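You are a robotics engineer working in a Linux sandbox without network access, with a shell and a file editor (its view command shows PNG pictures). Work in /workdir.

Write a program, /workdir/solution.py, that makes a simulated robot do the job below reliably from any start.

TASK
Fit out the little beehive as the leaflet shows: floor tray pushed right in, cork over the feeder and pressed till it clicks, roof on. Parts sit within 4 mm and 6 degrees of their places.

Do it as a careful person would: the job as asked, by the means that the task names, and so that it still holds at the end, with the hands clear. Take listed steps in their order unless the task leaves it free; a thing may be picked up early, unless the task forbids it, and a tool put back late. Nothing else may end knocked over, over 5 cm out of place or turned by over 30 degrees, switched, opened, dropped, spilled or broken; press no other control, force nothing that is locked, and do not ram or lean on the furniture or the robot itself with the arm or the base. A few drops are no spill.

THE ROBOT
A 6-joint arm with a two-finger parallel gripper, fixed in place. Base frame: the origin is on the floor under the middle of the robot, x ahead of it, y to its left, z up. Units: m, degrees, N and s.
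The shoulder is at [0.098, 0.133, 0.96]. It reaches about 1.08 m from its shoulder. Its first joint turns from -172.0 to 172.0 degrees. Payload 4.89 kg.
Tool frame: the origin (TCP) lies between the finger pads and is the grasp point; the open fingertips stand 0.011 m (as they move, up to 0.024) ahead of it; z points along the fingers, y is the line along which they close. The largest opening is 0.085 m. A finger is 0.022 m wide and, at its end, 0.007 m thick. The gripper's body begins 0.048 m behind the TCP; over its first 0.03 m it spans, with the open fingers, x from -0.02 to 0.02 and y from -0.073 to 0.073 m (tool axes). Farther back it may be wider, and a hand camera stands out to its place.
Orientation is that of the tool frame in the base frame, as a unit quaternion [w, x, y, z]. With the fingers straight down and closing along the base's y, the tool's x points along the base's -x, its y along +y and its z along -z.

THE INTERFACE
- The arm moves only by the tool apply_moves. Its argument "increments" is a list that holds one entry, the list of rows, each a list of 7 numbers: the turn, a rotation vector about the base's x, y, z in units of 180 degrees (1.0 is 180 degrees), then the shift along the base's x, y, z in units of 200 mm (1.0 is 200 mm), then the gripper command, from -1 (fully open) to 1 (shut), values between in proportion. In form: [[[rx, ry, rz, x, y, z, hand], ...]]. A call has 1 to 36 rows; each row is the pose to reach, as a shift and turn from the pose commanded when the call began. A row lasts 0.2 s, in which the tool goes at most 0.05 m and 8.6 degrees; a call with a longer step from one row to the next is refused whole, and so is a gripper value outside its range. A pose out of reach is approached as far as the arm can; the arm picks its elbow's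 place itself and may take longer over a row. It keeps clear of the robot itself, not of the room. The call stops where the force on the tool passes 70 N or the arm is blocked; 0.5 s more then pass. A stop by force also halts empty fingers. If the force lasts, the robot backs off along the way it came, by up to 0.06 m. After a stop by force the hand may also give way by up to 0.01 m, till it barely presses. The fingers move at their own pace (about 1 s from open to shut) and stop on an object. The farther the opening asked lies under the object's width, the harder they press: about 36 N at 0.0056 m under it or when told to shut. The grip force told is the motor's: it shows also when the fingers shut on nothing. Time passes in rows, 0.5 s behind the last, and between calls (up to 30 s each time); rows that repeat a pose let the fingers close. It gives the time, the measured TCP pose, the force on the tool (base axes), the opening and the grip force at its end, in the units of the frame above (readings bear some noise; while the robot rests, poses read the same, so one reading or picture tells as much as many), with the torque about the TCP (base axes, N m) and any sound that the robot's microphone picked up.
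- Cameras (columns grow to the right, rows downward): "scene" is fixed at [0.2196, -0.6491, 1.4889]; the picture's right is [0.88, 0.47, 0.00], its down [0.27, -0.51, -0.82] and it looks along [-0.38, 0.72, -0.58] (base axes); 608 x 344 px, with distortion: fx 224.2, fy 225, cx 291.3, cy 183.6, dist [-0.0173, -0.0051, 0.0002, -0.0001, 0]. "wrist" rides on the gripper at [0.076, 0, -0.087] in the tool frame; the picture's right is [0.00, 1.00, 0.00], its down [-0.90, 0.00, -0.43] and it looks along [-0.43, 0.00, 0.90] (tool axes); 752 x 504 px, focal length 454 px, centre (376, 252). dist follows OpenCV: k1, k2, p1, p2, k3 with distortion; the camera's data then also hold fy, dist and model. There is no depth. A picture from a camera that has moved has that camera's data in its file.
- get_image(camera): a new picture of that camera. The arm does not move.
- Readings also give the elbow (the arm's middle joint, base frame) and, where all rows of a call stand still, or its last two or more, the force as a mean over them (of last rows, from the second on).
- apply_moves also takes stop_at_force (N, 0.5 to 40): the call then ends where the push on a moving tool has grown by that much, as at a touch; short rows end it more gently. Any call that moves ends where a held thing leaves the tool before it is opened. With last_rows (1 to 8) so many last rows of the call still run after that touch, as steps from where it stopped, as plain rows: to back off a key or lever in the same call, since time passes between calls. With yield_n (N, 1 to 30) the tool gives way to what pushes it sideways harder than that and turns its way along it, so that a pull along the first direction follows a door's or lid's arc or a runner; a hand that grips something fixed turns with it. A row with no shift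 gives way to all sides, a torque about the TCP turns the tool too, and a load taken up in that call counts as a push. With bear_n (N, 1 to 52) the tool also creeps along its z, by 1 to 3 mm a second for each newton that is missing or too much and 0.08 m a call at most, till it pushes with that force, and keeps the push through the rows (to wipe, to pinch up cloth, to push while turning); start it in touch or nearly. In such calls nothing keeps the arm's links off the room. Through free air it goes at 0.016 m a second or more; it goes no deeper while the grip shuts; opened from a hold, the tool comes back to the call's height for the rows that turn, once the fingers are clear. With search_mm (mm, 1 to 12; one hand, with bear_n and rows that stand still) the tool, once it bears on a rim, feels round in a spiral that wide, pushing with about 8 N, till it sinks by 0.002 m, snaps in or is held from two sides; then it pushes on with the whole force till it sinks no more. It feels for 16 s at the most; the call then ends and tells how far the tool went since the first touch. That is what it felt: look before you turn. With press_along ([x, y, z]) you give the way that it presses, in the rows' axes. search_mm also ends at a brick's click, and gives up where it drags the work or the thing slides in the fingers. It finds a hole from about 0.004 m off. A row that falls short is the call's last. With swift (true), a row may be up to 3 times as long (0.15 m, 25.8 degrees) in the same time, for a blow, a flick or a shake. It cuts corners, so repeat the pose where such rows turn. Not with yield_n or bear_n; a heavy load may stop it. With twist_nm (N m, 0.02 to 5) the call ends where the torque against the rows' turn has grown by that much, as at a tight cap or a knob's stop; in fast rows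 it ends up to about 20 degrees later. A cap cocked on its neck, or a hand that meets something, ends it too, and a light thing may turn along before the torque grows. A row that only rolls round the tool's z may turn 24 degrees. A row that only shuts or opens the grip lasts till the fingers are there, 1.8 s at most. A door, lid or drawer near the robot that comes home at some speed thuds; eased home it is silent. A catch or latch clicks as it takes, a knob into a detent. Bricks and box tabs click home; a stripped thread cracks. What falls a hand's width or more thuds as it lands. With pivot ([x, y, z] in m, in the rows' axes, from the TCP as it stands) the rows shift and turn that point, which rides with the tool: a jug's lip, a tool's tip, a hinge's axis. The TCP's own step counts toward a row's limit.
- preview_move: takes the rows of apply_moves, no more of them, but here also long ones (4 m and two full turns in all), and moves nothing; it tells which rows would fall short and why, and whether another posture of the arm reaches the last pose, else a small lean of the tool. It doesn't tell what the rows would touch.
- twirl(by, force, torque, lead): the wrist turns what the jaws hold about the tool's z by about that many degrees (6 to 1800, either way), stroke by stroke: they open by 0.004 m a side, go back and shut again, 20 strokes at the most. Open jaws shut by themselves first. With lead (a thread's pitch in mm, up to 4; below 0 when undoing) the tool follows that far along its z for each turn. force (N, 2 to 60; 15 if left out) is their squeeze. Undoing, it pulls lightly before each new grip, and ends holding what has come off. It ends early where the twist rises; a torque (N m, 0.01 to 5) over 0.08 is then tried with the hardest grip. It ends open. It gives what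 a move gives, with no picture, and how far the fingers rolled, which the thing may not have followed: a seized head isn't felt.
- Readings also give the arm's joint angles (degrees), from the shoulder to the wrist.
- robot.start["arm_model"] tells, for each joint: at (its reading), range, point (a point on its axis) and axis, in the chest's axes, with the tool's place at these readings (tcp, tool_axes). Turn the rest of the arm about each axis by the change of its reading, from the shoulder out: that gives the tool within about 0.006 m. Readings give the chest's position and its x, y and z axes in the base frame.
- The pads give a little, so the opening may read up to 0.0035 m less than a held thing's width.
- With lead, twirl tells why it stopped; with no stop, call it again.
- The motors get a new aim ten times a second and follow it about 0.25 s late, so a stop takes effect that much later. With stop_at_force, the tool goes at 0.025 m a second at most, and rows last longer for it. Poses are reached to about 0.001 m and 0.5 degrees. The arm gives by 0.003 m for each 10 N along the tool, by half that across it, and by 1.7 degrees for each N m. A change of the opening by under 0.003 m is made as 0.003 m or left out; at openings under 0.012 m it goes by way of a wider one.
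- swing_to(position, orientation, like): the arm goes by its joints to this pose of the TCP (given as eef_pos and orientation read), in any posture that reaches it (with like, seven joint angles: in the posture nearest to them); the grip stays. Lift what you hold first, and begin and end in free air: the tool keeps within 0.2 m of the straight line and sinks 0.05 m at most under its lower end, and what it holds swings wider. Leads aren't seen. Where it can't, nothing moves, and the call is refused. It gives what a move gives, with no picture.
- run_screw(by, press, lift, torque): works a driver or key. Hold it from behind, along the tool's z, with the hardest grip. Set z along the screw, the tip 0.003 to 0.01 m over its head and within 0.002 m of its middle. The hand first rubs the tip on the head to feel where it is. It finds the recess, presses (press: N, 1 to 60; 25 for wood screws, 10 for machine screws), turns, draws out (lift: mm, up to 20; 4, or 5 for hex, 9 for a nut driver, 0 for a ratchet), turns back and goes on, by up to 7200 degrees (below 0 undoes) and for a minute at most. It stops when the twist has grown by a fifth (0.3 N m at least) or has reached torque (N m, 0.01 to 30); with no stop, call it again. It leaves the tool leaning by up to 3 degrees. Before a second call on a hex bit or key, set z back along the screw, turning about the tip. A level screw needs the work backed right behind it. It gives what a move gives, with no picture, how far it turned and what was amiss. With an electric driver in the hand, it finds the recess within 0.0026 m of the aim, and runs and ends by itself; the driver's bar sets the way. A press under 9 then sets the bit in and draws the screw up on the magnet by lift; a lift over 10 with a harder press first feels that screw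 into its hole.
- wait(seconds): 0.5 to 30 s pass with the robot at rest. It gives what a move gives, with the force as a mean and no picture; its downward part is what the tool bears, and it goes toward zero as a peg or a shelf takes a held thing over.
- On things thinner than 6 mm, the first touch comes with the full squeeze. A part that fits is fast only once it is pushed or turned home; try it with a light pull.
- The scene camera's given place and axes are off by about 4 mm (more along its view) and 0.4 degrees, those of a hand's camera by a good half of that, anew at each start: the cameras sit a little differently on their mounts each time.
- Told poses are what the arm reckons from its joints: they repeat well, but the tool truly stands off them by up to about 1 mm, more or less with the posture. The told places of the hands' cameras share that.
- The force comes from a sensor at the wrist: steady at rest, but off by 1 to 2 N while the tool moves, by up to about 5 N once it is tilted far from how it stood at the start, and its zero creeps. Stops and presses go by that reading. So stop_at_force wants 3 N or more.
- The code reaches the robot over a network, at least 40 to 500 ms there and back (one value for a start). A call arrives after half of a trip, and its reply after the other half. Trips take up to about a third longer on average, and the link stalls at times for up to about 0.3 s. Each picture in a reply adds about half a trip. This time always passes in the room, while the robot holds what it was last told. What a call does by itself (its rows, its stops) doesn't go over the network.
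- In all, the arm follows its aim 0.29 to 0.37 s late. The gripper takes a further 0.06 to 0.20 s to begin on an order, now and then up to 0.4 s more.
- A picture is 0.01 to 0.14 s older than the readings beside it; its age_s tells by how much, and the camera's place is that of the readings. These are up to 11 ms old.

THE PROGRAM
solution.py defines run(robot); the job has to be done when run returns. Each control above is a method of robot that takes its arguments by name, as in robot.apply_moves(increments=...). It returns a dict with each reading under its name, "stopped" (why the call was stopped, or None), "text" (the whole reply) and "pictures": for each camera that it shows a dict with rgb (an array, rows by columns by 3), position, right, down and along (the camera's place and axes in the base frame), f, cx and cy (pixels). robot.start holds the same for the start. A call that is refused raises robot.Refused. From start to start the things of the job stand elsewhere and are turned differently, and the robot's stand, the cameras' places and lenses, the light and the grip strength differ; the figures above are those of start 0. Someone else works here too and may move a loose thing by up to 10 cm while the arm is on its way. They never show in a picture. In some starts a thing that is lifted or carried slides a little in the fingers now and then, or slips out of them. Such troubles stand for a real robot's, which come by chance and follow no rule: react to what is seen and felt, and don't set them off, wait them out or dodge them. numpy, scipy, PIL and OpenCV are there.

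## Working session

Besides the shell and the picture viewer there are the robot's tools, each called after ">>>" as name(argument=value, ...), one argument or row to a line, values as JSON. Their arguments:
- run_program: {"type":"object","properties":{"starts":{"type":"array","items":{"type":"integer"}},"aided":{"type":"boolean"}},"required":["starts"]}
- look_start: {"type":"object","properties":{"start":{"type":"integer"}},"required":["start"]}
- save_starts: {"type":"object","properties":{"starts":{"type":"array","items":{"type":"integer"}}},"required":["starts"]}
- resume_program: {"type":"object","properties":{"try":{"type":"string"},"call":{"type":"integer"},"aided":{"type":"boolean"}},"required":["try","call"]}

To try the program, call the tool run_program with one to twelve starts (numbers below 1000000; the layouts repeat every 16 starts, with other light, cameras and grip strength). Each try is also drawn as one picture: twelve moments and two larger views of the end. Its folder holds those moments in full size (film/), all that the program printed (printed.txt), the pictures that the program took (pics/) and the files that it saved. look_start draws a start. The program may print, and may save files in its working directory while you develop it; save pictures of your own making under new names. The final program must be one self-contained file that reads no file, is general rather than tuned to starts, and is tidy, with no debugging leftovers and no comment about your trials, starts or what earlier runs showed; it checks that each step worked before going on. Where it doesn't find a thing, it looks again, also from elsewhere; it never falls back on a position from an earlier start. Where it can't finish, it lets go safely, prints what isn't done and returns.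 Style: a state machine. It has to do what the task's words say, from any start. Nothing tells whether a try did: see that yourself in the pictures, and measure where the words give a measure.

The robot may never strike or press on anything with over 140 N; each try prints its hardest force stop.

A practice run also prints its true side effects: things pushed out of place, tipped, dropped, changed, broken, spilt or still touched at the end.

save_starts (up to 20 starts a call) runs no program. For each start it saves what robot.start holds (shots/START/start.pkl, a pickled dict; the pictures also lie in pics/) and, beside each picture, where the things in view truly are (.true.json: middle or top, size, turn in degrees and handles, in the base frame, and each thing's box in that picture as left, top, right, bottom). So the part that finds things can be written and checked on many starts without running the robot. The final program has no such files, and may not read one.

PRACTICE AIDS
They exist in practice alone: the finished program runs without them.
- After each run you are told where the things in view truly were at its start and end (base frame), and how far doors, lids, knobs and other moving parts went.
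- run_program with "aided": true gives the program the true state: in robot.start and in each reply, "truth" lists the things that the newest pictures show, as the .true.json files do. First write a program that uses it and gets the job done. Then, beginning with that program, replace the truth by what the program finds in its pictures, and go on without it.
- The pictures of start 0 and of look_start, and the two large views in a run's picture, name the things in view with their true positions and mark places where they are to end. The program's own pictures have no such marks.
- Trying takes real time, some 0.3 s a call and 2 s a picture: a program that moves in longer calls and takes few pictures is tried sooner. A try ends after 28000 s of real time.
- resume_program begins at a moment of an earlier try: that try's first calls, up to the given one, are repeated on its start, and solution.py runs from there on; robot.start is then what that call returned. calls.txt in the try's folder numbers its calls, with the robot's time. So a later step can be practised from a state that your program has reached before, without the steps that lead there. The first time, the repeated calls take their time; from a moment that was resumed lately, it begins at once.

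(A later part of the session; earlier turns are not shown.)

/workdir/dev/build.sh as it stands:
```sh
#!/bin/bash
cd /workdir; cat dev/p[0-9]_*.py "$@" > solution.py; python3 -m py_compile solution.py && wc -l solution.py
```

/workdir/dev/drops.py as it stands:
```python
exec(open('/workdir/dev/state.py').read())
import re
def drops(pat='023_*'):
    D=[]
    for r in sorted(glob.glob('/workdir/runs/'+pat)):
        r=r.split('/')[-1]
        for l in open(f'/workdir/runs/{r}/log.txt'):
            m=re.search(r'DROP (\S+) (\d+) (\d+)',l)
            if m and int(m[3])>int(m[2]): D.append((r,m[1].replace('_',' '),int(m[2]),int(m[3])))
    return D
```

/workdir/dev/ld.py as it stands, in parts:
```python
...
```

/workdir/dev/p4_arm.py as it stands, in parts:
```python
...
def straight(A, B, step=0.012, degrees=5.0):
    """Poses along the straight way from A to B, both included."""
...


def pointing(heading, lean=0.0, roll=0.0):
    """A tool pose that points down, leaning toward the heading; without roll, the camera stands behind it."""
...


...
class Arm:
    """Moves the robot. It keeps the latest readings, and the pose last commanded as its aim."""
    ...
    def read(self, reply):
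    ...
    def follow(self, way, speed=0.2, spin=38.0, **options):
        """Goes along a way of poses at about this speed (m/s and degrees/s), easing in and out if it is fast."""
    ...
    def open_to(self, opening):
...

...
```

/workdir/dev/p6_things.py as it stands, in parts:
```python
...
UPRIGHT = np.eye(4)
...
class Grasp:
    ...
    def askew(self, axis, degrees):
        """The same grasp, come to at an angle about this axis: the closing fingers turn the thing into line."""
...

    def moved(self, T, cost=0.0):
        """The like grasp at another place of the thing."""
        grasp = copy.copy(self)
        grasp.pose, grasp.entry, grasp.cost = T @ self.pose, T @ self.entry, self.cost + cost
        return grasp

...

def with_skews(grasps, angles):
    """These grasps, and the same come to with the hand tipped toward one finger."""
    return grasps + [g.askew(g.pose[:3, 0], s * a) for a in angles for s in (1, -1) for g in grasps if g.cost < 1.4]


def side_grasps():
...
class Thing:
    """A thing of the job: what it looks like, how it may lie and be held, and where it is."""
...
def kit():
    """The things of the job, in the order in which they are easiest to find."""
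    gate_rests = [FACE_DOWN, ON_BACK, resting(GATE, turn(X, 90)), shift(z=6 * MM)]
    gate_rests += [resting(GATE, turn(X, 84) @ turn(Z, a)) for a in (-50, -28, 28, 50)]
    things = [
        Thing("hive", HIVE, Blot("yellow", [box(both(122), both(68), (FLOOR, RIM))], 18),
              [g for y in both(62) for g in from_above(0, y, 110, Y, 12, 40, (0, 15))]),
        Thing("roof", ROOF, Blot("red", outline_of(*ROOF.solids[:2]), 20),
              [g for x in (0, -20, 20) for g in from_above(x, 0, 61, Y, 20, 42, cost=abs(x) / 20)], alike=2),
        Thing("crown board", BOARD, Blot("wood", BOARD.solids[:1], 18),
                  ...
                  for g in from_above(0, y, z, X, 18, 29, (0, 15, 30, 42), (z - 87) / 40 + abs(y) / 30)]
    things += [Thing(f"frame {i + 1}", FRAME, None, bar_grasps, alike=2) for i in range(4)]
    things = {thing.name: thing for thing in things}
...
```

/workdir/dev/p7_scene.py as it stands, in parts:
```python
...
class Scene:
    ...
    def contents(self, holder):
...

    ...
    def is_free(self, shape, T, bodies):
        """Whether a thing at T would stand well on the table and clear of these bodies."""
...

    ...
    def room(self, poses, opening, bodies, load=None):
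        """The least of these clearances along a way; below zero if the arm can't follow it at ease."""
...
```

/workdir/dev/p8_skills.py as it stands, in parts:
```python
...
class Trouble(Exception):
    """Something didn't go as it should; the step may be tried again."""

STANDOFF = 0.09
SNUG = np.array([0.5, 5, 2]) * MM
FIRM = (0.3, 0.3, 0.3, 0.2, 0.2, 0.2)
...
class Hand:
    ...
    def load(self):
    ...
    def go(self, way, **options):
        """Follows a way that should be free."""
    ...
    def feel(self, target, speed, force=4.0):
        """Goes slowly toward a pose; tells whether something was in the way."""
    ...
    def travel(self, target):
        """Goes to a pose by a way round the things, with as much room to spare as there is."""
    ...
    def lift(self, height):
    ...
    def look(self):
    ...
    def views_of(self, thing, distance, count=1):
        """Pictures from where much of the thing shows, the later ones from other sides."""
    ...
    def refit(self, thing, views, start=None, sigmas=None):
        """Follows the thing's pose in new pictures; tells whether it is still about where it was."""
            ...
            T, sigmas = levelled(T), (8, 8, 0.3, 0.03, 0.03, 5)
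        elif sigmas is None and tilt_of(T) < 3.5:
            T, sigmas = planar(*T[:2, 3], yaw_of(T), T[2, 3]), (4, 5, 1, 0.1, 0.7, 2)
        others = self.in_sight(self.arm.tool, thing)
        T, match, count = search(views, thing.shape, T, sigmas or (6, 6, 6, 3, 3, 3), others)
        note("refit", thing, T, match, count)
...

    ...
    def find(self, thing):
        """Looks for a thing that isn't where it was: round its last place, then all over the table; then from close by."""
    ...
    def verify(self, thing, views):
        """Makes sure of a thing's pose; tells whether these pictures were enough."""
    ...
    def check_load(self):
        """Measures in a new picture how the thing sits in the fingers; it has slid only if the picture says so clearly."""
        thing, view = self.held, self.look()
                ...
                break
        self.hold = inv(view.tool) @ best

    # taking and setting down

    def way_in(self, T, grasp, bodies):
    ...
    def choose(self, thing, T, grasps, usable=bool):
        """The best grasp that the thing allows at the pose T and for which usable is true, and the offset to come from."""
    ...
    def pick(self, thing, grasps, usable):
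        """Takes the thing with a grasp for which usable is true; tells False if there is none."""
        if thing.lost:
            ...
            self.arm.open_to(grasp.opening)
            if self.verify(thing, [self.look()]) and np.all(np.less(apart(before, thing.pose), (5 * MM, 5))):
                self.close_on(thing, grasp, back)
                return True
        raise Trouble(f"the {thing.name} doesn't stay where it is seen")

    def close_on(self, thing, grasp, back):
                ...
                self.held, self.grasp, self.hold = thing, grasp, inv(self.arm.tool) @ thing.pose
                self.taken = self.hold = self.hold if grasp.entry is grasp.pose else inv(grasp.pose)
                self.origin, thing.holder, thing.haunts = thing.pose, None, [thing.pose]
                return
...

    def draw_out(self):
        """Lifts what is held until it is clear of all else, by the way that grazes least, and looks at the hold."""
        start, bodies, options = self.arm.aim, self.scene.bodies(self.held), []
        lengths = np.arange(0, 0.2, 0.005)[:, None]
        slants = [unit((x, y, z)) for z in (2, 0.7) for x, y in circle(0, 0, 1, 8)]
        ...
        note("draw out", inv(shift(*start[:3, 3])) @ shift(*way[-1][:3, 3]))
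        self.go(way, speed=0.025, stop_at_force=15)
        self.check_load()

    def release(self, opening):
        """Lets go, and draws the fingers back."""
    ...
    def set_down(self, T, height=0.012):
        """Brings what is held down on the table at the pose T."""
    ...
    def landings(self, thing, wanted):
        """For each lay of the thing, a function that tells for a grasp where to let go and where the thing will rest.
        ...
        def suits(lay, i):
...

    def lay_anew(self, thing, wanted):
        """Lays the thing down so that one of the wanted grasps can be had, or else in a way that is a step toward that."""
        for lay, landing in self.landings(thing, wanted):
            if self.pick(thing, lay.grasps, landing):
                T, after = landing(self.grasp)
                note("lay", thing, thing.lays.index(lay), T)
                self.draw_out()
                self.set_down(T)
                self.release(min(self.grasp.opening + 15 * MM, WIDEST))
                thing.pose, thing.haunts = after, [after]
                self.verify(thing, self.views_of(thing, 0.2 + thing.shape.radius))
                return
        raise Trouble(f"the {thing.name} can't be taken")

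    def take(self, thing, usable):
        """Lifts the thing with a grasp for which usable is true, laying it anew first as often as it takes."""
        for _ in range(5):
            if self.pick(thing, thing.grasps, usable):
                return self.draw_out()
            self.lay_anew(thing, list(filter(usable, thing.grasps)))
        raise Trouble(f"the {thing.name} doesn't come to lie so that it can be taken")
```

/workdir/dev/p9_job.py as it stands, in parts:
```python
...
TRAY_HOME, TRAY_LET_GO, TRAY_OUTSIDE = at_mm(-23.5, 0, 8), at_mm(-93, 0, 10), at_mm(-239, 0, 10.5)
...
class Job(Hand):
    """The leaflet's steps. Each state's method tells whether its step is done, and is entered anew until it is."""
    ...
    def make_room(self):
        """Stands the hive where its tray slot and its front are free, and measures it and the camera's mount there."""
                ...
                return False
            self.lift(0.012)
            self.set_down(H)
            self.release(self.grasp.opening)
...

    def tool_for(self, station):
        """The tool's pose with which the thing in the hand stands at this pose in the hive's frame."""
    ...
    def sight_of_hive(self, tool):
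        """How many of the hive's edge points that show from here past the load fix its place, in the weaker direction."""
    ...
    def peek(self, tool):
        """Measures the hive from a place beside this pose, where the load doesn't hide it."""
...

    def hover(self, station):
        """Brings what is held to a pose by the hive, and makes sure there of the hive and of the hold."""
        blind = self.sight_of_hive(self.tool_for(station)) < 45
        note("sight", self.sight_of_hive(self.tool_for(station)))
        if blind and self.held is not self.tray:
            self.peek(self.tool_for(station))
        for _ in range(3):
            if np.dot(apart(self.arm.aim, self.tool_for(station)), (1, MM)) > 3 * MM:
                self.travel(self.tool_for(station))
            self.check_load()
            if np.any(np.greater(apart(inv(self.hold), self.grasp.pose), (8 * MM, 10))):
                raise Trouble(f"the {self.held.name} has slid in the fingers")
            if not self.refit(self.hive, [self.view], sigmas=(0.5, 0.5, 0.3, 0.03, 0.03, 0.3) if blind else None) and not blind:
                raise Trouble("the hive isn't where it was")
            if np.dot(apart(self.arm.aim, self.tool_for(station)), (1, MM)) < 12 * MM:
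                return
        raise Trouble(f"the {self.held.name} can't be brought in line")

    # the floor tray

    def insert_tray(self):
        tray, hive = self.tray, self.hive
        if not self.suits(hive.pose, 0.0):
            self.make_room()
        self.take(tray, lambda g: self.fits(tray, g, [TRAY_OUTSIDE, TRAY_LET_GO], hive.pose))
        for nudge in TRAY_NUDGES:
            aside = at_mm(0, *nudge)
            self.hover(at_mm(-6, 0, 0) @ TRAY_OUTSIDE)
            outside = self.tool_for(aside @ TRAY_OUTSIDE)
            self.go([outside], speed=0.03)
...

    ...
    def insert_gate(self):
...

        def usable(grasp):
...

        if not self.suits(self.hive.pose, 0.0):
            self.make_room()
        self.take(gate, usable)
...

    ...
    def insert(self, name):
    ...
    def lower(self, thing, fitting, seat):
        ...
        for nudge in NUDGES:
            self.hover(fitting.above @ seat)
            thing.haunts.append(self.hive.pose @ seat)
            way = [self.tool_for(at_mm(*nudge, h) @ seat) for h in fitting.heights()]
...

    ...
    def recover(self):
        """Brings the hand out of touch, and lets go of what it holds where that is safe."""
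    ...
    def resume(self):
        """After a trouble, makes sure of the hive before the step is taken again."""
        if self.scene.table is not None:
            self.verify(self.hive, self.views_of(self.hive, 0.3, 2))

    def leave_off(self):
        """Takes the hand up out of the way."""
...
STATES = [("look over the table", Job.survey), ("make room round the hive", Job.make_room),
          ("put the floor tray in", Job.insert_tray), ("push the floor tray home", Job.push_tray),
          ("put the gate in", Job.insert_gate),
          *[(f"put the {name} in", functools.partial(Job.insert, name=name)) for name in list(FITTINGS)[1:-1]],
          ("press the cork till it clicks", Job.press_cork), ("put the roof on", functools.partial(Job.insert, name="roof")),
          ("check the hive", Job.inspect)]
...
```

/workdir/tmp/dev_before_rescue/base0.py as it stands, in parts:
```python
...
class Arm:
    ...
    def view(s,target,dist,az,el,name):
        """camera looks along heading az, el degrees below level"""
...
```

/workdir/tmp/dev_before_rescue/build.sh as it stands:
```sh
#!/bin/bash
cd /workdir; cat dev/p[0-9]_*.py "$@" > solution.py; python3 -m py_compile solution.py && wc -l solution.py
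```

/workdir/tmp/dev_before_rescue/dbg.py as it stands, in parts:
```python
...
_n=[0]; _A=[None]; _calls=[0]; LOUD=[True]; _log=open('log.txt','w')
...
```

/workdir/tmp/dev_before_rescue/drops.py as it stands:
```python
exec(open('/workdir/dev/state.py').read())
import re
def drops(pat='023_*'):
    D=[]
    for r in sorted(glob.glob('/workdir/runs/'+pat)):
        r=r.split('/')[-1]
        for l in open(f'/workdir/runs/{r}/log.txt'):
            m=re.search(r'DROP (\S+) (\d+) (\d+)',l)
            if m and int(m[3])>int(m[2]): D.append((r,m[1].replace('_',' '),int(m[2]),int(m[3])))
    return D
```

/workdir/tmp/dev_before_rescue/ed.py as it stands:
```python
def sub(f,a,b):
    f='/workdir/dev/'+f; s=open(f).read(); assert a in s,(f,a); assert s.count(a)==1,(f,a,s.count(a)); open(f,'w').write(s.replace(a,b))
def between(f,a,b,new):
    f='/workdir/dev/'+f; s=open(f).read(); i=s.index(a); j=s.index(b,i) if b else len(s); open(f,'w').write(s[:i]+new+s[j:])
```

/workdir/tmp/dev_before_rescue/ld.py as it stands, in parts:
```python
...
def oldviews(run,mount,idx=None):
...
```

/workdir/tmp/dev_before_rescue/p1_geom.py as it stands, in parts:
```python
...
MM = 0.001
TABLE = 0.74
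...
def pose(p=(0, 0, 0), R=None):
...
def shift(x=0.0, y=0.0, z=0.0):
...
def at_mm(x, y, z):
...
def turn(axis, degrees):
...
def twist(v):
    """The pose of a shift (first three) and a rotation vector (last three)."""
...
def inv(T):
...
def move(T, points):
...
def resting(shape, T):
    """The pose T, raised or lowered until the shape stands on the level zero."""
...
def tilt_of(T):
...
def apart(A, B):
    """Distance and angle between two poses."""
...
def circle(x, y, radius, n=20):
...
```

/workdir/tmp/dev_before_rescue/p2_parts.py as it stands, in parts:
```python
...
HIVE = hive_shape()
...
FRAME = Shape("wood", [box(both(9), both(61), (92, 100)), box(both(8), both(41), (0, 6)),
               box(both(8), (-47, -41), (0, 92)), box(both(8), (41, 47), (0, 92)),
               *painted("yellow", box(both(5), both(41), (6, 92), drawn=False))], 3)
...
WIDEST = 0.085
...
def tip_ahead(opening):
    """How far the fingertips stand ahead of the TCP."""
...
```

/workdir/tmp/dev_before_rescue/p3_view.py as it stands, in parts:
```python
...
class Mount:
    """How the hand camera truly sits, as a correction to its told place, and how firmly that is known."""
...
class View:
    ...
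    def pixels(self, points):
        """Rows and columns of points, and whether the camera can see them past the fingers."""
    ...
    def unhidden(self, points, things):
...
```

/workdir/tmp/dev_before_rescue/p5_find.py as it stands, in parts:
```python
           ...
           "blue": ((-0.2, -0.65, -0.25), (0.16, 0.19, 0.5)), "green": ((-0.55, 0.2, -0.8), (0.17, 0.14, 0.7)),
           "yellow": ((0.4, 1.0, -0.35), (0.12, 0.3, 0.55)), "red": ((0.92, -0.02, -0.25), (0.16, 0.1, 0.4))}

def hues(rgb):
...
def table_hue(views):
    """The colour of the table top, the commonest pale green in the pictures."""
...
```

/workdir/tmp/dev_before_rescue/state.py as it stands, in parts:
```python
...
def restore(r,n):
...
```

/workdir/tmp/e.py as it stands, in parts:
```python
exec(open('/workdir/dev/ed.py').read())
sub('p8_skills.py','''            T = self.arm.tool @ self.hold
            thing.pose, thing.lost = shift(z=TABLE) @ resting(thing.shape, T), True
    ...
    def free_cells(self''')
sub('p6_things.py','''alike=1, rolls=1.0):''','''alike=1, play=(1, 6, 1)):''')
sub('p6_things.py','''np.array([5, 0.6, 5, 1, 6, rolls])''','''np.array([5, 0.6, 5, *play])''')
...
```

```bash
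cd /workdir; python3 - <<'E'
import sys; sys.path.insert(0,'/workdir/dev')
from ed import *
f='p8_skills.py'
sub(f,'''        for lay, landing in self.landings(thing, wanted):
''','''        landings = self.landings(thing, wanted)
        for lay, landing in landings:
''')
sub(f,'''        raise Trouble(f"the {thing.name} can't be taken")

''','''        self.drag(thing, lambda T: self.choose(thing, T, wanted) or any(self.choose(thing, T, lay.grasps, f) for lay, f in landings))

    def drag(self, thing, handy):
        """Presses two fingertips on a thing that lies about flat, and slides it to a pose for which handy is true."""
        T, middle, bodies = thing.pose, thing.middle, self.scene.bodies(thing)
        axis = np.abs(T[2, :3]).argmax()
        normal = T[:3, axis] * np.sign(T[2, axis])
        top = middle + normal * (thing.shape.high - thing.shape.middle)[axis]
        flat = shift(z=TABLE) @ resting(thing.shape, shift(*middle) @ twist(np.r_[0, 0, 0, np.cross(normal, Z)]) @ shift(*-middle) @ T)
        presses = [shift(*top) @ shift(z=11 * MM * np.sin(np.radians(abs(lean)))) @ pointing(heading, lean) @ shift(z=-tip_ahead(SPAN))
                   for lean in (0, 15, -15, 30, -30, 45) for heading in range(0, 360, 20)]
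        presses = [P for P in presses if normal[2] > 0.75 and abs(P[:3, 1] @ normal) < 0.12
                   and (self.scene.room(straight(shift(z=0.06) @ P, P), SPAN, bodies) > SNUG).all()]
        moves = itertools.product((0.04, 0.07, 0.11, 0.16, 0.23), circle(0, 0, 1, 16), (0, 30, -30, 60, -60, 100, -100))
        for length, direction, angle in sorted(moves, key=lambda m: m[0] + abs(m[2]) / 900):
            steps = np.array([shift(*(middle[:2] + t * length * direction)) @ turn(Z, t ** 2 * angle) @ shift(*-middle[:2])
                              for t in np.linspace(0, 1, int(length / 0.008) + 4)])
            gaps = self.scene.gaps(np.array([move(M @ T, thing.shape.cage) for M in steps]), bodies, table=False).min(1)
            if presses and gaps.min() > min(gaps[0], 0) - 2 * MM and self.scene.is_free(thing.shape, steps[-1] @ flat, bodies):
                P = next((P for P in presses if (self.scene.room(steps @ P, SPAN, bodies) > SNUG).all()), None)
                if P is not None and handy(steps[-1] @ flat):
                    break
        else:
            raise Trouble(f"the {thing.name} can't be taken")
        note("drag", thing, length, direction, angle, P)
        self.travel(shift(z=0.06) @ P)
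        self.arm.open_to(SPAN)
        self.go([shift(z=0.008) @ P], speed=0.05)
        self.feel(shift(z=-0.012) @ P, 0.008, 3)
        self.arm.follow(steps @ self.arm.aim, speed=0.025, spin=15, bear_n=4, press_along=[0, 0, -1])
        note("dragged", self.arm.force, self.arm.reply["text"][:300])
        self.arm.aim = self.arm.tool
        self.lift(0.06)
        thing.pose = steps[-1] @ flat
        thing.haunts = [thing.pose]
        self.verify(thing, self.views_of(thing, 0.2 + thing.shape.radius, 2))

''')
sub(f,'STANDOFF = 0.09\n','STANDOFF, SPAN = 0.09, 0.04\n')
sub('p6_things.py','Thing(f"frame {i + 1}", FRAME, None, bar_grasps, alike=2)','Thing(f"frame {i + 1}", FRAME, None, with_skews(bar_grasps, (14, 28)), alike=2)')
E
cat > tmp/g1.py <<'E'
exec(open('/workdir/dev/drops.py').read())
sel=[d for d in drops(os.environ.get('PAT','023_*')) if any(a in d[1] or a in d[0]+d[1] for a in sys.argv[1:])]
class Stop(Exception): pass
def note(*a):
    if a[0]=='drag': raise Stop(str(a[2:5]))
for r,name,a,b in sel:
    f=f'/workdir/tmp/found_{r}_{name}.pkl'
    if not os.path.exists(f): continue
    J=restore(r,b-1); t=J.things[name]; t.pose=ld(f); t.holder=None
    for o in [d[1] for d in drops(r) if d[2]<a]: J.things[o].pose=None
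    t0=time.time(); res=None
    c=J.choose(t,t.pose,t.grasps)
    if c: res='direct %.2f'%c[0].cost
    else:
        L=J.landings(t,t.grasps)
        for i,(lay,landing) in enumerate(L):
            c=J.choose(t,t.pose,lay.grasps,landing)
            if c: res='lay %d cost %.2f w %.0f at %s'%(i,c[0].cost,c[0].width*1000,landing(c[0])[0][:2,3]); break
        else:
            try: J.drag(t,lambda T: J.choose(t,T,t.grasps) or any(J.choose(t,T,lay.grasps,f) for lay,f in L))
            except (Stop,Trouble) as e: res='drag '+str(e)
    print(r[9:],name,'tilt %.0f z %.0f'%(tilt_of(t.pose),(t.middle[2]-TABLE)*1000),res,'%.0fs'%(time.time()-t0),flush=True)
E
export OMP_NUM_THREADS=1; (timeout 560 python3 tmp/g1.py frame  > tmp/a.txt 2>&1 &  timeout 560 python3 tmp/g1.py  gate 44feeder > tmp/b.txt 2>&1; wait); cat tmp/a.txt tmp/b.txt
```

```text
33 frame 2 tilt 61 z 41 lay 0 cost 2.67 w 8 at [0.28 0.5 ] 0s
33 frame 4 tilt 180 z 52 lay 1 cost 0.50 w 17 at [0.5532 0.47  ] 2s
34 frame 2 tilt 91 z 12 drag (0.11, array([0.3827, 0.9239]), 60) 1s
36 frame 2 tilt 1 z 57 direct 1.17 0s
36 frame 4 tilt 67 z 51 lay 0 cost 1.00 w 8 at [0.28 0.38] 0s
37 frame 4 tilt 10 z 95 direct 0.00 0s
39 frame 1 tilt 40 z 48 direct 0.26 0s
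39 frame 3 tilt 0 z 159 direct 0.00 0s
42 frame 2 tilt 81 z 57 direct 0.44 0s
43 frame 1 tilt 0 z 50 direct 0.00 0s
43 frame 4 tilt 98 z 31 drag the frame 4 can't be taken 2s
45 frame 1 tilt 18 z 69 direct 1.34 0s
45 frame 3 tilt 89 z 16 lay 0 cost 1.00 w 8 at [0.52 0.11] 0s
39 gate tilt 99 z 28 lay 1 cost 1.20 w 72 at [0.422 0.41 ] 3s
42 gate tilt 91 z 12 lay 2 cost 0.00 w 10 at [0.551 0.344] 0s
43 gate tilt 63 z 11 lay 0 cost 0.00 w 60 at [0.541  0.3736] 0s
44 feeder tilt 91 z 29 drag (0.07, array([-0., -1.]), 100) 1s
45 gate tilt 119 z 29 lay 2 cost 2.70 w 3 at [0.3867 0.6539] 1s
```

```bash
cd /workdir; cat > dev/drop2.py <<'E'

DROPS={'feeder','frame 1','frame 2','frame 3','frame 4'}; SKIP=()
_follow=Arm.follow; _armed=[None]; _rng=[None]
def _fl(self,way,speed=0.2,**o):
    J=_J
    if J.held is not None and J.held.name==_armed[0] and speed==0.14 and len(way)>12:
        _armed[0]=None; k=max(2,int(len(way)*_rng[0].uniform(0.1,1))); _follow(self,way[:k],speed,**o)
        self.open_to(min(J.grasp.width+0.014,WIDEST)); self.run([self.aim]*3); self.open_to(0.0)
        note('DROP',J.held.name.replace(' ','_'),_n[0],_n[0]+4,self.tool@J.hold); return None
    return _follow(self,way,speed,**o)
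Arm.follow=_fl
def run(robot):
    job=Job(robot); _rng[0]=np.random.default_rng(int(abs(robot.start['eef_pos'][0])*1e7)%100000+SEED); res=[]
    for task,enter in STATES:
        if any(s in task for s in SKIP): continue
        _armed[0]=next((n for n in DROPS if task.startswith(f'put the {n} ')),None); troubled=done=False; armed=_armed[0]
        for tries in range(4):
            note('STATE',task)
            try:
                if troubled: job.resume()
                done,troubled=enter(job),False
            except (Trouble,robot.Refused) as e:
                note('TROUBLE',e); last=str(e)[:60]; job.recover(); troubled=True
            if done: break
        if armed or not done: res.append(f'{armed or task}:{tries if done else "FAIL "+(last if troubled else "")}')
        note('RESULT',task,done,tries)
    job.leave_off(); print(*res,sep='; ')
SEED=0
E
cat > tmp/opt.py <<'E'
SKIP=('tray','gate','excluder','crown','cork','roof','check')
E
dev/build.sh dev/dbg.py dev/drop2.py tmp/opt.py; cat dev/lg.sh
```

```text
2207 solution.py
#!/bin/bash
# lg.sh RUNPATTERN FROM [TO] : log excerpt
for R in /workdir/runs/$1*; do echo "== $(basename $R)"; sed -n "/${2:-STATE}/,${3:+/$3/}${3:+p}$([ -z "$3" ] && echo '$p')" $R/log.txt | grep -v "settle\|refit hive\|near 0.[5-9]\|grasp " | cut -c1-150; done
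```

>>> run_program(
  starts=[48,50],
  aided=true,
)

```text
start 48: the program crashed; ended at 158 s after 67 calls; force stops 0; side effects: none; picture: runs/024_start48/film.png
truly, at the start (base frame, m): hive body middle [0.678, 0.342, 0.813], turned -145.0 degrees; floor tray middle [0.457, 0.458, 0.754], turned -175.0 degrees; entrance gate middle [1.038, 0.057, 0.745], turned 47.0 degrees; queen excluder middle [0.81, 0.032, 0.803], turned -45.0 degrees; feeder middle [0.298, 0.607, 0.792], turned 149.0 degrees; comb frame middle [0.689, 0.152, 0.798], turned -45.0 degrees; comb frame middle [0.719, 0.122, 0.798], turned -45.0 degrees; comb frame middle [0.749, 0.093, 0.798], turned -45.0 degrees; comb frame middle [0.779, 0.063, 0.798], turned -45.0 degrees; crown board middle [0.528, 0.697, 0.751], turned 134.0 degrees; hive roof middle [0.908, 0.194, 0.778], turned 137.0 degrees; cork middle [0.852, -0.119, 0.75], turned 36.0 degrees
truly, at the end (base frame, m): hive body middle [0.647, 0.368, 0.813], turned 63.0 degrees; floor tray middle [0.457, 0.458, 0.754], turned -175.0 degrees; entrance gate middle [1.038, 0.057, 0.745], turned 47.0 degrees; queen excluder middle [0.81, 0.032, 0.803], turned -45.0 degrees; feeder middle [0.602, 0.459, 0.938], turned 79.0 degrees; comb frame middle [0.689, 0.152, 0.798], turned -45.0 degrees; comb frame middle [0.719, 0.122, 0.798], turned -45.0 degrees; comb frame middle [0.749, 0.093, 0.798], turned -45.0 degrees; comb frame middle [0.779, 0.063, 0.798], turned -45.0 degrees; crown board middle [0.528, 0.697, 0.751], turned 134.0 degrees; hive roof middle [0.908, 0.194, 0.778], turned 137.0 degrees; cork middle [0.852, -0.119, 0.75], turned 36.0 degrees; leaflet middle [0.898, 0.567, 0.873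], turned -47.0 degrees
Traceback (most recent call last):
  File "solution.py", line 2198, in run
    if troubled: job.resume()
                 ~~~~~~~~~~^^
  File "solution.py", line 2106, in resume
    self.verify(self.hive, self.views_of(self.hive, 0.3, 2))
    ~~~~~~~~~~~^^^^^^^^^^^^^^^^^^^^^^^^^^^^^^^^^^^^^^^^^^^^^
  File "solution.py", line 1540, in verify
    self.find(thing)
    ~~~~~~~~~^^^^^^^
  File "solution.py", line 1527, in find
    if not (self.spot(thing, views, near)
            ~~~~~~~~~^^^^^^^^^^^^^^^^^^^^
  File "solution.py", line 1518, in spot
    T = self.scene.seek_anyhow(thing, views, near, guesses + thing.haunts) if thing.grasps else guesses[0]
        ~~~~~~~~~~~~~~~~~~~~~~^^^^^^^^^^^^^^^^^^^^^^^^^^^^^^^^^^^^^^^^^^^^
  File "solution.py", line 1232, in seek_anyhow
    clues, size = [Clues(v, shape, others, self.table, self.hue) for v in views], shape.radius
                   ~~~~~^^^^^^^^^^^^^^^^^^^^^^^^^^^^^^^^^^^^^^^^
  File "solution.py", line 868, in __init__
    own = [small(likeness(view, c, hue)) * np.where(expected == "floor", 0.4, 1) for c in self.names]
                 ~~~~~~~~^^^^^^^^^^^^^^
  File "solution.py", line 778, in likeness
    middle, width = np.float32(COLOURS[colour])
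                               ~~~~~~~^^^^^^^^
KeyError: 'mesh'

start 50: the program ran to its end; ended at 1291 s after 424 calls; force stops 0; side effects: nuc feeder was dropped, not set down; nuc frame was dropped, not set down; nuc frame was dropped, not set down; picture: runs/024_start50/film.png
truly, at the start (base frame, m): hive body middle [0.525, 0.225, 0.813], turned -132.0 degrees; floor tray middle [0.318, 0.373, 0.754], turned -57.0 degrees; entrance gate middle [0.84, -0.233, 0.745], turned 137.0 degrees; queen excluder middle [0.71, -0.056, 0.803], turned -52.0 degrees; feeder middle [0.192, 0.641, 0.792], turned 75.0 degrees; comb frame middle [0.605, 0.078, 0.798], turned -52.0 degrees; comb frame middle [0.631, 0.045, 0.798], turned -52.0 degrees; comb frame middle [0.657, 0.012, 0.798], turned -52.0 degrees; comb frame middle [0.683, -0.021, 0.798], turned -52.0 degrees; crown board middle [0.436, 0.57, 0.751], turned 147.0 degrees; hive roof middle [0.864, 0.104, 0.778], turned -36.0 degrees; cork middle [0.959, -0.121, 0.75], turned -171.0 degrees; leaflet middle [0.831, 0.493, 0.873], turned -40.0 degrees
truly, at the end (base frame, m): hive body middle [0.611, 0.27, 0.813], turned -42.0 degrees; floor tray middle [0.317, 0.372, 0.754], turned -57.0 degrees; entrance gate middle [0.84, -0.233, 0.745], turned 137.0 degrees; queen excluder middle [0.71, -0.056, 0.803], turned -52.0 degrees; feeder middle [0.681, 0.228, 0.818], turned 138.0 degrees; comb frame middle [0.636, 0.269, 0.827], turned -42.0 degrees; comb frame middle [0.608, 0.292, 0.827], turned -42.0 degrees; comb frame middle [0.582, 0.317, 0.827], turned -42.0 degrees; comb frame middle [0.555, 0.341, 0.827], turned 138.0 degrees; crown board middle [0.436, 0.57, 0.751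], turned 147.0 degrees; hive roof middle [0.865, 0.105, 0.778], turned -37.0 degrees; cork middle [0.959, -0.121, 0.75], turned -171.0 degrees; leaflet middle [0.831, 0.493, 0.873], turned -40.0 degrees
feeder:1; frame 1:2; frame 2:2; frame 3:1; frame 4:1
```

```bash
cd /workdir; dev/lg.sh 024_start50 "STATE put the feeder" | grep -v "refit \(rack\|roof\|crown\|floor\|gate\|cork\)\|hold\|sight\|reply" | cut -c1-140 | head -120; cat > tmp/c3.py <<'E'
exec(open('/workdir/dev/drops.py').read())
for r in ('023_start33','023_start34','023_start36','023_start42','023_start44'):
    V=oldviews(r,Mount(),range(10)); hue=table_hue(V); H=load(r,10).d['state']['poses']['hive']; o=[]
    for v in V:
        P=move(H,np.array([(x,y,.026) for x in (-.06,-.03,0,.08) for y in (-.02,0,.02)])); row,col,s=v.pixels(P); s&=v.unhidden(P+.002*Z,[(HIVE,H)])
        o+=list((hues(cv2.blur(v.rgb,(3,3)))-hue)[row[s],col[s]])
    print(np.median(o,0),np.std(o,0))
E
python3 tmp/c3.py
```

```text
== 024_start50
#40 v14 t113 STATE put the feeder in
#43 v15 t121 refit feeder [-0.6 -0.3 -0.3|-0.0 -0.0 0.5] 0.8084 253
#47 v16 t129 grip feeder 0.008 38.8 [0.56 0.88 0.53]
#47 v16 t129 draw out [0.0 0.0 25.0|0.0 0.0 0.0]
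#53 v17 t145 DROP feeder 18 22 [538.7 441.2 914.2|0.2 0.1 -32.1]
#53 v17 t145 TROUBLE the feeder slipped out of the fingers
#54 v17 t148 STATE put the feeder in
#68 v23 t184 anyhow feeder 0.8925 [406.7 400.5 768.2|-98.4 45.7 102.8] 0.7191 410 -0.002292
#74 v26 t210 anyhow feeder 1.126 [407.2 400.3 768.6|-98.2 45.1 102.4] 0.6354 1018 -0.00123
#74 v26 t210 found feeder [407.2 400.3 768.6|-98.2 45.1 102.4]
#77 v27 t235 refit feeder [-0.6 -0.5 -0.5|-0.2 0.8 -0.1] 0.742 223
#82 v28 t245 grip feeder 0.008 38.7 [ 1.26  0.64 -0.28]
#82 v28 t245 lay feeder 0 [160.0 590.0 740.0|0.0 0.0 0.0]
#82 v28 t245 draw out [0.0 0.0 25.0|0.0 0.0 0.0]
#91 v30 t268 refit feeder [0.4 1.5 -0.4|0.0 -0.0 0.1] 0.7767 257
#94 v31 t273 refit feeder [0.0 -0.3 -0.2|-0.0 -0.0 0.1] 0.804 257
#98 v32 t281 grip feeder 0.008 38.6 [0.51 0.81 0.57]
#98 v32 t281 draw out [0.0 0.0 25.0|0.0 0.0 0.0]
#107 v35 t311 lowered feeder [-0.4 0.2 -0.6|-0.0 0.1 0.1]
#110 v36 t316 refit feeder [-3.1 0.6 0.8|-0.1 0.9 -0.0] 0.635 255
#110 v36 t316 sits feeder True [-3.1 0.6 0.8|-0.1 0.9 -0.0]
#110 v36 t316 RESULT put the feeder in True 1
#110 v36 t316 STATE put the frame 1 in
#113 v37 t323 refit frame 1 [0.1 -0.8 -0.1|-0.1 -0.1 -0.1] 0.9396 100
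#118 v38 t333 grip frame 1 0.0181 39.1 [1.42 0.76 0.5 ]
#118 v38 t333 draw out [0.0 0.0 35.0|0.0 0.0 0.0]
#120 v39 t336 slid frame 1 0.9137 76 [1.0 -0.4 0.1|0.2 0.6 0.0]
#124 v39 t344 DROP frame_1 40 44 [584.9 103.8 852.1|0.7 -0.4 -45.6]
#124 v39 t344 TROUBLE the frame 1 slipped out of the fingers
#125 v39 t348 STATE put the frame 1 in
#138 v45 t380 anyhow frame 1 0.7299 [518.5 97.1 772.9|97.0 -43.0 101.1] 0.5023 1042 -0.000816
#144 v48 t410 anyhow frame 1 1.022 [518.3 96.9 772.9|96.6 -43.9 101.8] 0.5108 2081 -0.0002305
#144 v48 t410 found frame 1 [518.3 96.9 772.9|96.6 -43.9 101.8]
#147 v49 t442 refit frame 1 [0.8 -0.9 1.0|-0.4 0.5 1.7] 0.5752 285
#149 v50 t445 near 0.4968 264
#151 v50 t451 grip frame 1 0.0216 38.6 [0.17 4.23 5.44]
#151 v50 t451 draw out [-20.3 20.3 45.1|0.0 0.0 0.0]
#153 v51 t455 slid frame 1 0.3129 127 [-2.6 0.1 -3.8|-1.5 3.2 -1.9]
#153 v51 t455 slid frame 1 0.3828 152 [-14.3 -2.6 23.6|1.6 -3.0 -0.7]
#153 v51 t455 slid frame 1 0.4514 174 [-19.2 1.4 -11.2|-1.1 10.8 -0.8]
#155 v52 t462 slid frame 1 0.376 162 [5.1 0.1 -0.4|0.1 -1.1 -0.3]
#155 v52 t462 TROUBLE the frame 1 has slid in the fingers
#160 v52 t484 STATE put the frame 1 in
#168 v55 t505 refit frame 1 [6.2 -2.7 -5.9|3.9 -2.3 4.0] 0.4114 300
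#177 v59 t527 anyhow frame 1 0.8594 [502.7 95.8 766.5|84.3 -71.8 104.2] 0.4919 1210 -0.00319
#183 v62 t559 anyhow frame 1 1.058 [502.9 95.7 767.1|84.8 -72.3 103.6] 0.4735 2183 -0.003671
#183 v62 t559 found frame 1 [502.9 95.7 767.1|84.8 -72.3 103.6]
#186 v63 t591 refit frame 1 [2.2 1.6 -4.6|1.2 -0.6 2.1] 0.5152 317
#186 v63 t591 drag frame 1 0.11 [-0.383  0.924] 30 [521.4 53.8 798.9|-31.3 177.3 0.0]
#191 v63 t610 dragged [0.9 1.1 0. ] time: 610.0
eef_pos: [0.4804, 0.154, 0.7832]
orientation: [0.002, -0.425, 0.905, -0.001]
force: [0.9, 1.1, 0.0]
moment: [-0.14, 0.1, -0.01]
opening: 0.0403
gripper_force: 0.0
joint angles: [2.7, 17.9, 0.0, 132.1, 150.2, 90.0, -47.6]
elbow: [0.1897, 0.0131, 1.3641]
joints allow a turn about the tool'
#197 v65 t622 refit frame 1 [-4.4 5.9 10.6|-4.3 -1.0 -3.9] 0.1541 646
#205 v69 t639 anyhow frame 1 0.8113 [503.7 130.5 755.4|68.7 -60.4 94.1] 0.5167 1192 0.000151
#211 v72 t666 anyhow frame 1 1.103 [504.2 130.7 755.8|68.4 -60.8 94.6] 0.4846 2140 0.0005707
#211 v72 t666 found frame 1 [504.2 130.7 755.8|68.4 -60.8 94.6]
#214 v73 t693 refit frame 1 [1.7 1.3 0.7|0.4 -1.2 0.4] 0.6557 249
#218 v74 t702 grip frame 1 0.0191 38.4 [-0.17  4.01  1.52]
#218 v74 t702 draw out [0.0 0.0 35.0|0.0 0.0 0.0]
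#220 v75 t705 slid frame 1 0.7543 68 [-0.3 -0.2 -1.8|-0.3 -0.5 0.2]
#225 v76 t726 lowered frame 1 [-0.6 0.1 5.2|0.1 -0.1 -0.0]
#228 v77 t730 refit frame 1 [-0.0 -0.0 0.6|0.0 -0.0 0.0] 0.8976 92
#228 v77 t730 sits frame 1 True [-0.0 -0.0 0.6|0.0 -0.0 0.0]
#228 v77 t730 RESULT put the frame 1 in True 2
#228 v77 t730 STATE put the frame 2 in
#231 v78 t735 refit frame 2 [-0.3 -0.0 0.4|0.0 0.0 -0.0] 0.9255 100
#235 v79 t744 grip frame 2 0.0181 39.1 [0.54 0.4  0.9 ]
#235 v79 t744 draw out [0.0 0.0 40.0|0.0 0.0 0.0]
#241 v80 t756 DROP frame_2 81 85 [695.1 132.9 895.1|0.2 0.0 -43.3]
#241 v80 t756 TROUBLE the frame 2 slipped out of the fingers
#242 v80 t759 STATE put the frame 2 in
#253 v85 t785 anyhow frame 2 0.8148 [667.9 130.5 745.6|-5.7 3.2 -48.7] 0.7216 548 0.0003591
#259 v88 t809 anyhow frame 2 0.8755 [668.0 130.3 745.1|-5.7 3.2 -48.7] 0.6792 1249 -6.35e-05
#259 v88 t809 found frame 2 [668.0 130.3 745.1|-5.7 3.2 -48.7]
#262 v89 t833 refit frame 2 [-5.4 0.5 0.3|0.4 3.1 0.1] 0.9388 132
#264 v90 t836 refit frame 2 [6.3 3.0 0.7|2.1 -3.7 -0.2] 0.8032 164
#266 v91 t838 refit frame 2 [5.7 -0.7 -0.2|-0.3 -3.3 0.3] 0.9179 133
#268 v92 t841 refit frame 2 [-5.2 -1.8 0.2|-1.4 3.1 -0.0] 0.9041 138
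#270 v93 t843 refit frame 2 [5.6 -0.1 0.3|-0.0 -3.3 0.0] 0.9262 129
#270 v93 t843 TROUBLE the frame 2 doesn't stay where it is seen
#271 v93 t848 STATE put the frame 2 in
#279 v96 t868 refit frame 2 [-4.9 -2.4 0.2|-1.9 3.0 -0.1] 0.8977 135
#281 v97 t871 refit frame 2 [-5.1 1.5 0.3|1.2 2.9 0.3] 0.9082 130
#283 v98 t873 refit frame 2 [5.4 0.4 -0.0|0.1 -3.2 -0.0] 0.9291 132
#285 v99 t876 refit frame 2 [-0.4 -0.2 -0.0|-0.1 0.3 -0.1] 0.9185 94
#290 v100 t886 grip frame 2 0.0181 38.8 [-0.8   0.26  0.97]
#290 v100 t886 draw out [0.0 -15.7 56.3|0.0 0.0 0.0]
#298 v102 t910 lowered frame 2 [-0.2 0.1 4.1|-0.0 0.1 -0.1]
#301 v103 t915 refit frame 2 [-0.1 -0.6 0.3|0.1 -0.0 0.0] 0.9012 94
#301 v103 t915 sits frame 2 True [-0.1 -0.6 0.3|0.1 -0.0 0.0]
#301 v103 t915 RESULT put the frame 2 in True 2
#301 v103 t915 STATE put the frame 3 in
#304 v104 t920 refit frame 3 [-0.0 -0.6 -0.4|0.0 -0.0 0.0] 0.9476 100
#308 v105 t928 grip frame 3 0.0181 39.3 [0.38 0.96 0.88]
#308 v105 t928 draw out [0.0 0.0 40.0|0.0 0.0 0.0]
#314 v106 t940 DROP frame_3 107 111 [703.0 96.8 807.8|0.1 -0.1 -45.1]
#314 v106 t940 TROUBLE the frame 3 slipped out of the fingers
#315 v106 t945 STATE put the frame 3 in
#328 v112 t976 anyhow frame 3 0.8859 [663.9 66.6 762.3|-20.0 -30.1 -49.0] 0.5755 1219 0.0001097
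#334 v115 t1004 anyhow frame 3 1.062 [664.6 66.7 762.3|-19.6 -30.5 -49.2] 0.5407 2177 -0.0002271
#334 v115 t1004 found frame 3 [664.6 66.7 762.3|-19.6 -30.5 -49.2]
#337 v116 t1030 refit frame 3 [-0.1 0.3 -0.7|0.3 -0.0 -0.0] 0.9343 77
#341 v117 t1039 grip frame 3 0.0181 38.6 [0.44 0.36 1.08]
#341 v117 t1039 draw out [11.6 -11.6 36.5|0.0 0.0 0.0]
#350 v119 t1064 lowered frame 3 [0.1 -0.1 4.5|0.1 0.0 0.1]
#353 v120 t1069 refit frame 3 [0.0 0.9 0.9|-0.2 0.0 -0.2] 0.9197 88
#353 v120 t1069 sits frame 3 True [0.0 0.9 0.9|-0.2 0.0 -0.2]
#353 v120 t1069 RESULT put the frame 3 in True 1
#353 v120 t1069 STATE put the frame 4 in
#356 v121 t1074 refit frame 4 [0.1 -0.5 -0.2|-0.0 0.0 0.1] 0.9334 100
#360 v122 t1083 grip frame 4 0.0181 39.4 [0.18 0.84 1.1 ]
#360 v122 t1083 draw out [0.0 0.0 35.0|0.0 0.0 0.0]
[ 0.1814 -0.1258 -0.2815] [0.0167 0.0194 0.1088]
[ 0.2125 -0.0939 -0.4516] [0.0195 0.0263 0.1491]
[ 0.1972 -0.0911 -0.3864] [0.0106 0.0159 0.0829]
[ 0.2162 -0.0892 -0.4614] [0.012  0.0178 0.1083]
[ 0.1826 -0.1176 -0.2554] [0.0108 0.0095 0.1132]
```

```bash
cd /workdir; python3 dev/show.py 024_start50 49 50 51 55 63 65; grep "grasp frame 1" runs/024_start50/log.txt; grep -A22 "^19[01] " runs/024_start50/replies.txt | cut -c1-250 | grep -v "chest\|joint\|elbow"
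```

```text
#110 v36 t316 grasp frame 1 [0.0 0.0 111.4|127.3 127.3 0.0] 0 [-0.   -0.    0.09]
#144 v48 t410 grasp frame 1 [0.0 36.2 113.6|110.4 110.4 -29.6] 3.657 [ 0.015 -0.077  0.044]
#165 v54 t496 grasp frame 1 [0.0 36.2 113.6|110.4 110.4 -29.6] 3.657 [ 0.013 -0.078  0.044]
#183 v62 t559 grasp frame 1 [0.0 -17.5 -10.4|-0.0 0.0 90.0] 3.052 [-0.052  0.062  0.04 ]
#211 v72 t666 grasp frame 1 [0.0 0.0 111.4|127.3 127.3 0.0] 1.167 [ 0.019 -0.079  0.038]
190 time: 610.0
eef_pos: [0.4804, 0.154, 0.7832]
orientation: [0.002, -0.425, 0.905, -0.001]
force: [0.9, 1.1, 0.0]
moment: [-0.14, 0.1, -0.01]
opening: 0.0403
gripper_force: 0.0
191 time: 612.5
eef_pos: [0.48, 0.1541, 0.8435]
orientation: [0.002, -0.425, 0.905, -0.001]
force: [0.0, 0.6, 0.6]
moment: [-0.08, 0.0, -0.02]
opening: 0.0403
gripper_force: 0.1
192 time: 615.3
eef_pos: [0.4456, 0.1359, 0.9158]
orientation: [-0.004, -0.259, 0.966, 0.001]
force: [1.0, 1.5, -0.1]
moment: [-0.2, 0.15, -0.01]
opening: 0.0403
gripper_force: 0.0
```

View /workdir/tmp/o.png

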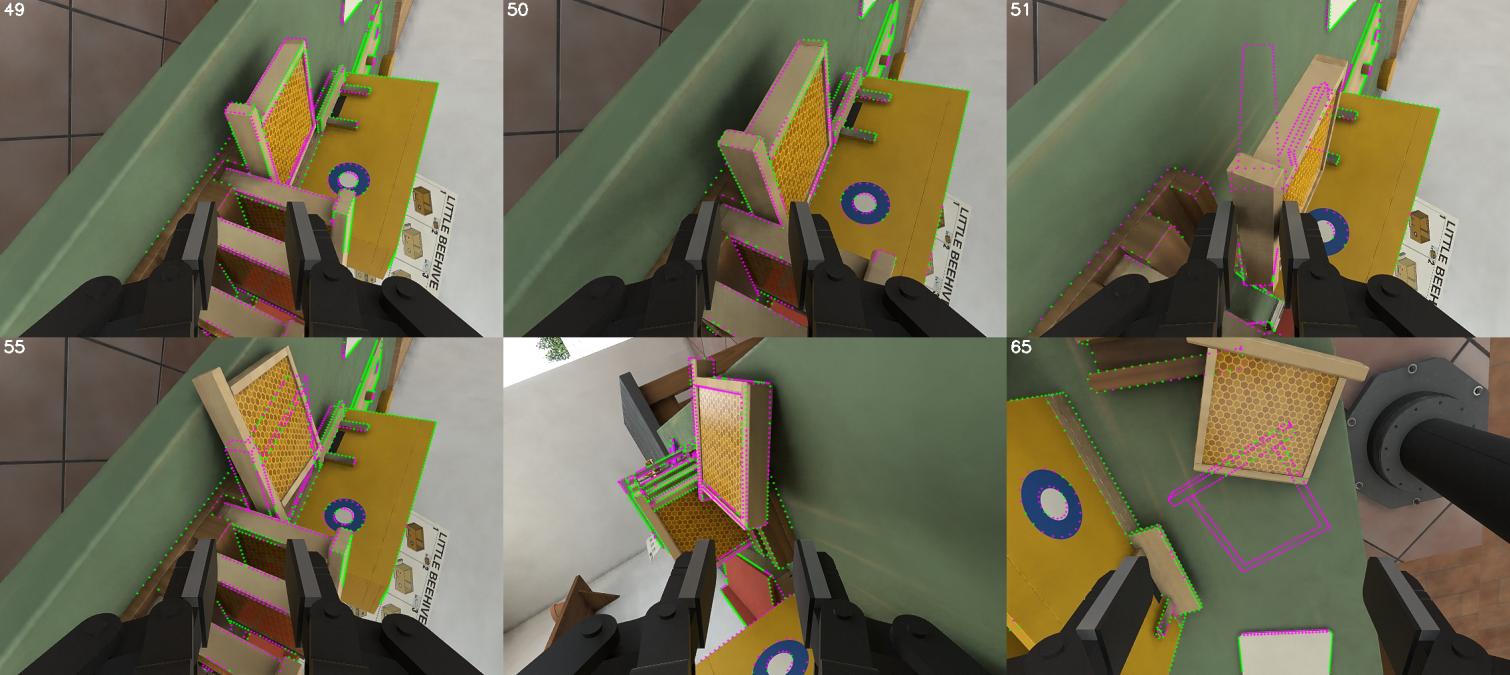

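```bash
cd /workdir; python3 - <<'E'
import sys; sys.path.insert(0,'/workdir/dev')
from ed import *
sub('p5_find.py','''"red": ((0.92, -0.02, -0.25), (0.16, 0.1, 0.4))}''','''"red": ((0.92, -0.02, -0.25), (0.16, 0.1, 0.4)),
           "mesh": ((0.2, -0.1, -0.4), (0.05, 0.05, 0.25))}''')
f='p6_things.py'
sub(f,'''    def moved(self''','''    def held_at(self, T):
        """The like grasp with the hand at the pose T of the thing's frame."""
        grasp = copy.copy(self)
        grasp.pose = grasp.entry = T
        return grasp

    def moved(self''')
sub(f,'''def with_skews(grasps, angles):
    """These grasps, and the same come to with the hand tipped toward one finger."""
    return grasps + [g.askew(g.pose[:3, 0], s * a) for a in angles for s in (1, -1) for g in grasps if g.cost < 1.4]
''','''def with_skews(grasps, angles):
    """These grasps, and the same come to with the hand tipped toward one finger; a thick bar stays askew in them."""
    skews = [g.askew(g.pose[:3, 0], s * a) for a in angles for s in (1, -1) for g in grasps if g.cost < 1.4]
    return grasps + [g.held_at(g.entry) if g.width > 9 * MM else g for g in skews]
''')
f='p8_skills.py'
sub(f,'''                self.taken = self.hold = self.hold if grasp.entry is grasp.pose else inv(grasp.pose)
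''','''                self.taken = self.hold
''')
sub(f,'''        self.hold = inv(view.tool) @ best
''','''        self.hold = inv(view.tool) @ best
        if np.any(np.greater(apart(inv(self.hold), self.grasp.pose), (7 * MM, 9))):
            self.grasp = self.grasp.held_at(inv(self.hold))
''')
sub(f,'''        """Measures in a new picture how the thing sits in the fingers; it has slid only if the picture says so clearly."""''','''        """Measures in a new picture how the thing sits in the fingers; far from the planned grasp, that is a new grasp."""''')
sub(f,'''        elif sigmas is None and tilt_of(T) < 3.5:
''','''        elif sigmas is None and thing.holder is not None:
''')
sub(f,'''sigmas or (6, 6, 6, 3, 3, 3), others)''','''sigmas or (5, 5, 5, 3, 3, 3), others, UPRIGHT if sigmas else shift(*thing.centre))''')
sub(f,'''            if self.verify(thing, [self.look()]) and np.all(np.less(apart(before, thing.pose), (5 * MM, 5))):''','''            if self.verify(thing, [self.look()]) and np.all(np.less(apart(before @ grasp.pose, thing.pose @ grasp.pose), (6 * MM, 6))):''')
between(f,'    def lay_anew','    def drag','''    def lay_anew(self, thing, wanted):
        """Lays the thing down so that one of the wanted grasps can be had, or else in a way that is a step toward that."""
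        landings = self.landings(thing, wanted)
        if self.held is None and not any(self.pick(thing, lay.grasps, landing) for lay, landing in landings):
            return self.drag(thing, lambda T: self.choose(thing, T, wanted) or any(self.choose(thing, T, lay.grasps, f) for lay, f in landings))
        T, after = next(filter(None, (landing(self.grasp) for _, landing in landings)), (None, None))
        if T is None:
            raise Trouble(f"the {thing.name} can't be laid down as it is held")
        note("lay", thing, T, after)
        self.set_down(T)
        self.release(min(self.grasp.opening + 15 * MM, WIDEST))
        thing.pose, thing.haunts = after, [after]
        self.verify(thing, self.views_of(thing, 0.2 + thing.shape.radius, 2))

''')
between(f,'    def take(self',None,'''    def take(self, thing, usable):
        """Gets the thing into the hand with a grasp for which usable is true, laying it anew first as often as it takes."""
        for _ in range(6):
            if (self.held is thing or self.pick(thing, thing.grasps, usable)) and usable(self.grasp):
                return
            self.lay_anew(thing, list(itertools.islice(filter(usable, sorted(thing.grasps, key=lambda g: g.cost)), 30)))
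        raise Trouble(f"the {thing.name} doesn't come to lie so that it can be taken")
''')
sub(f,'''                self.close_on(thing, grasp, back)
                return True''','''                self.close_on(thing, grasp, back)
                self.draw_out()
                return True''')
sub(f,'''"""Takes the thing with a grasp for which usable is true; tells False if there is none."""''','''"""Lifts the thing with a grasp for which usable is true; tells False if there is none."""''')
sub(f,'''        start, bodies, options = self.arm.aim, self.scene.bodies(self.held), []
''','''        start, bodies, options = self.arm.aim, self.scene.bodies(self.held, *self.scene.contents(self.held)), []
''')
sub(f,'''        self.go(way, speed=0.025, stop_at_force=15)
        self.check_load()
''','''        self.go(way, speed=0.025, stop_at_force=25)
        self.check_load()
''')
sub(f,'speed=0.025, spin=15, bear_n=4,','speed=0.008 if normal[2] < 0.99 else 0.02, spin=12, bear_n=5,')
sub(f,'''        note("dragged", self.arm.force, self.arm.reply["text"][:300])''','''        note("dragged", self.arm.force, self.arm.tool)''')
f='p9_job.py'
sub(f,'''            self.lift(0.012)
            self.set_down(H)''','''            self.set_down(H)''')
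between(f,'    def hover','    # the floor tray','''    def hover(self, station):
        """Brings what is held to a pose by the hive, and makes sure there of the hive; tells whether the grasp has held."""
        grasp, blind = self.grasp, self.sight_of_hive(self.tool_for(station)) < 45
        note("sight", self.sight_of_hive(self.tool_for(station)))
        if blind and self.held is not self.tray:
            self.peek(self.tool_for(station))
        for _ in range(3):
            if self.grasp is grasp and np.dot(apart(self.arm.aim, self.tool_for(station)), (1, MM)) > 3 * MM:
                self.travel(self.tool_for(station))
            self.check_load()
            if self.grasp is not grasp:
                return False
            if not self.refit(self.hive, [self.view], sigmas=(0.5, 0.5, 0.3, 0.03, 0.03, 0.3) if blind else None) and not blind:
                raise Trouble("the hive isn't where it was")
            if np.dot(apart(self.arm.aim, self.tool_for(station)), (1, MM)) < 12 * MM:
                return True
        raise Trouble(f"the {self.held.name} can't be brought in line")

''')
sub(f,'''            self.hover(at_mm(-6, 0, 0) @ TRAY_OUTSIDE)
''','''            if not self.hover(at_mm(-6, 0, 0) @ TRAY_OUTSIDE):
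                return False
''')
sub(f,'''            self.hover(fitting.above @ seat)
''','''            if not self.hover(fitting.above @ seat):
                return False
''')
sub(f,'''        if not self.suits(hive.pose, 0.0):
            self.make_room()
        self.take(tray''','''        if self.held is None and not self.suits(hive.pose, 0.0):
            self.make_room()
        self.take(tray''')
sub(f,'''        if not self.suits(self.hive.pose, 0.0):
            self.make_room()''','''        if self.held is None and not self.suits(self.hive.pose, 0.0):
            self.make_room()''')
sub(f,'''        """After a trouble, makes sure of the hive before the step is taken again."""
        if self.scene.table is not None:
''','''        """After a trouble, finds what was lost and makes sure of the hive before the step is taken again."""
        if self.scene.table is not None:
            for thing in self.things.values():
                if thing.lost:
                    self.find(thing)
''')
E
cat > tmp/opt.py <<'E'
SKIP=('tray','gate','excluder','crown','cork','roof','check')
_res=Job.resume
def _r2(self):
    for t in self.things.values():
        if t.lost and getattr(t,'given_up',0): t.lost=False
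    _res(self)
Job.resume=_r2
E
sed -i "s/        note('RESULT',task,done,tries)/        note('RESULT',task,done,tries)\n        if armed and not done: job.things[armed].given_up=1\n        if job.held: job.recover()/" dev/drop2.py
dev/build.sh dev/dbg.py dev/drop2.py tmp/opt.py
```

```text
2229 solution.py
```

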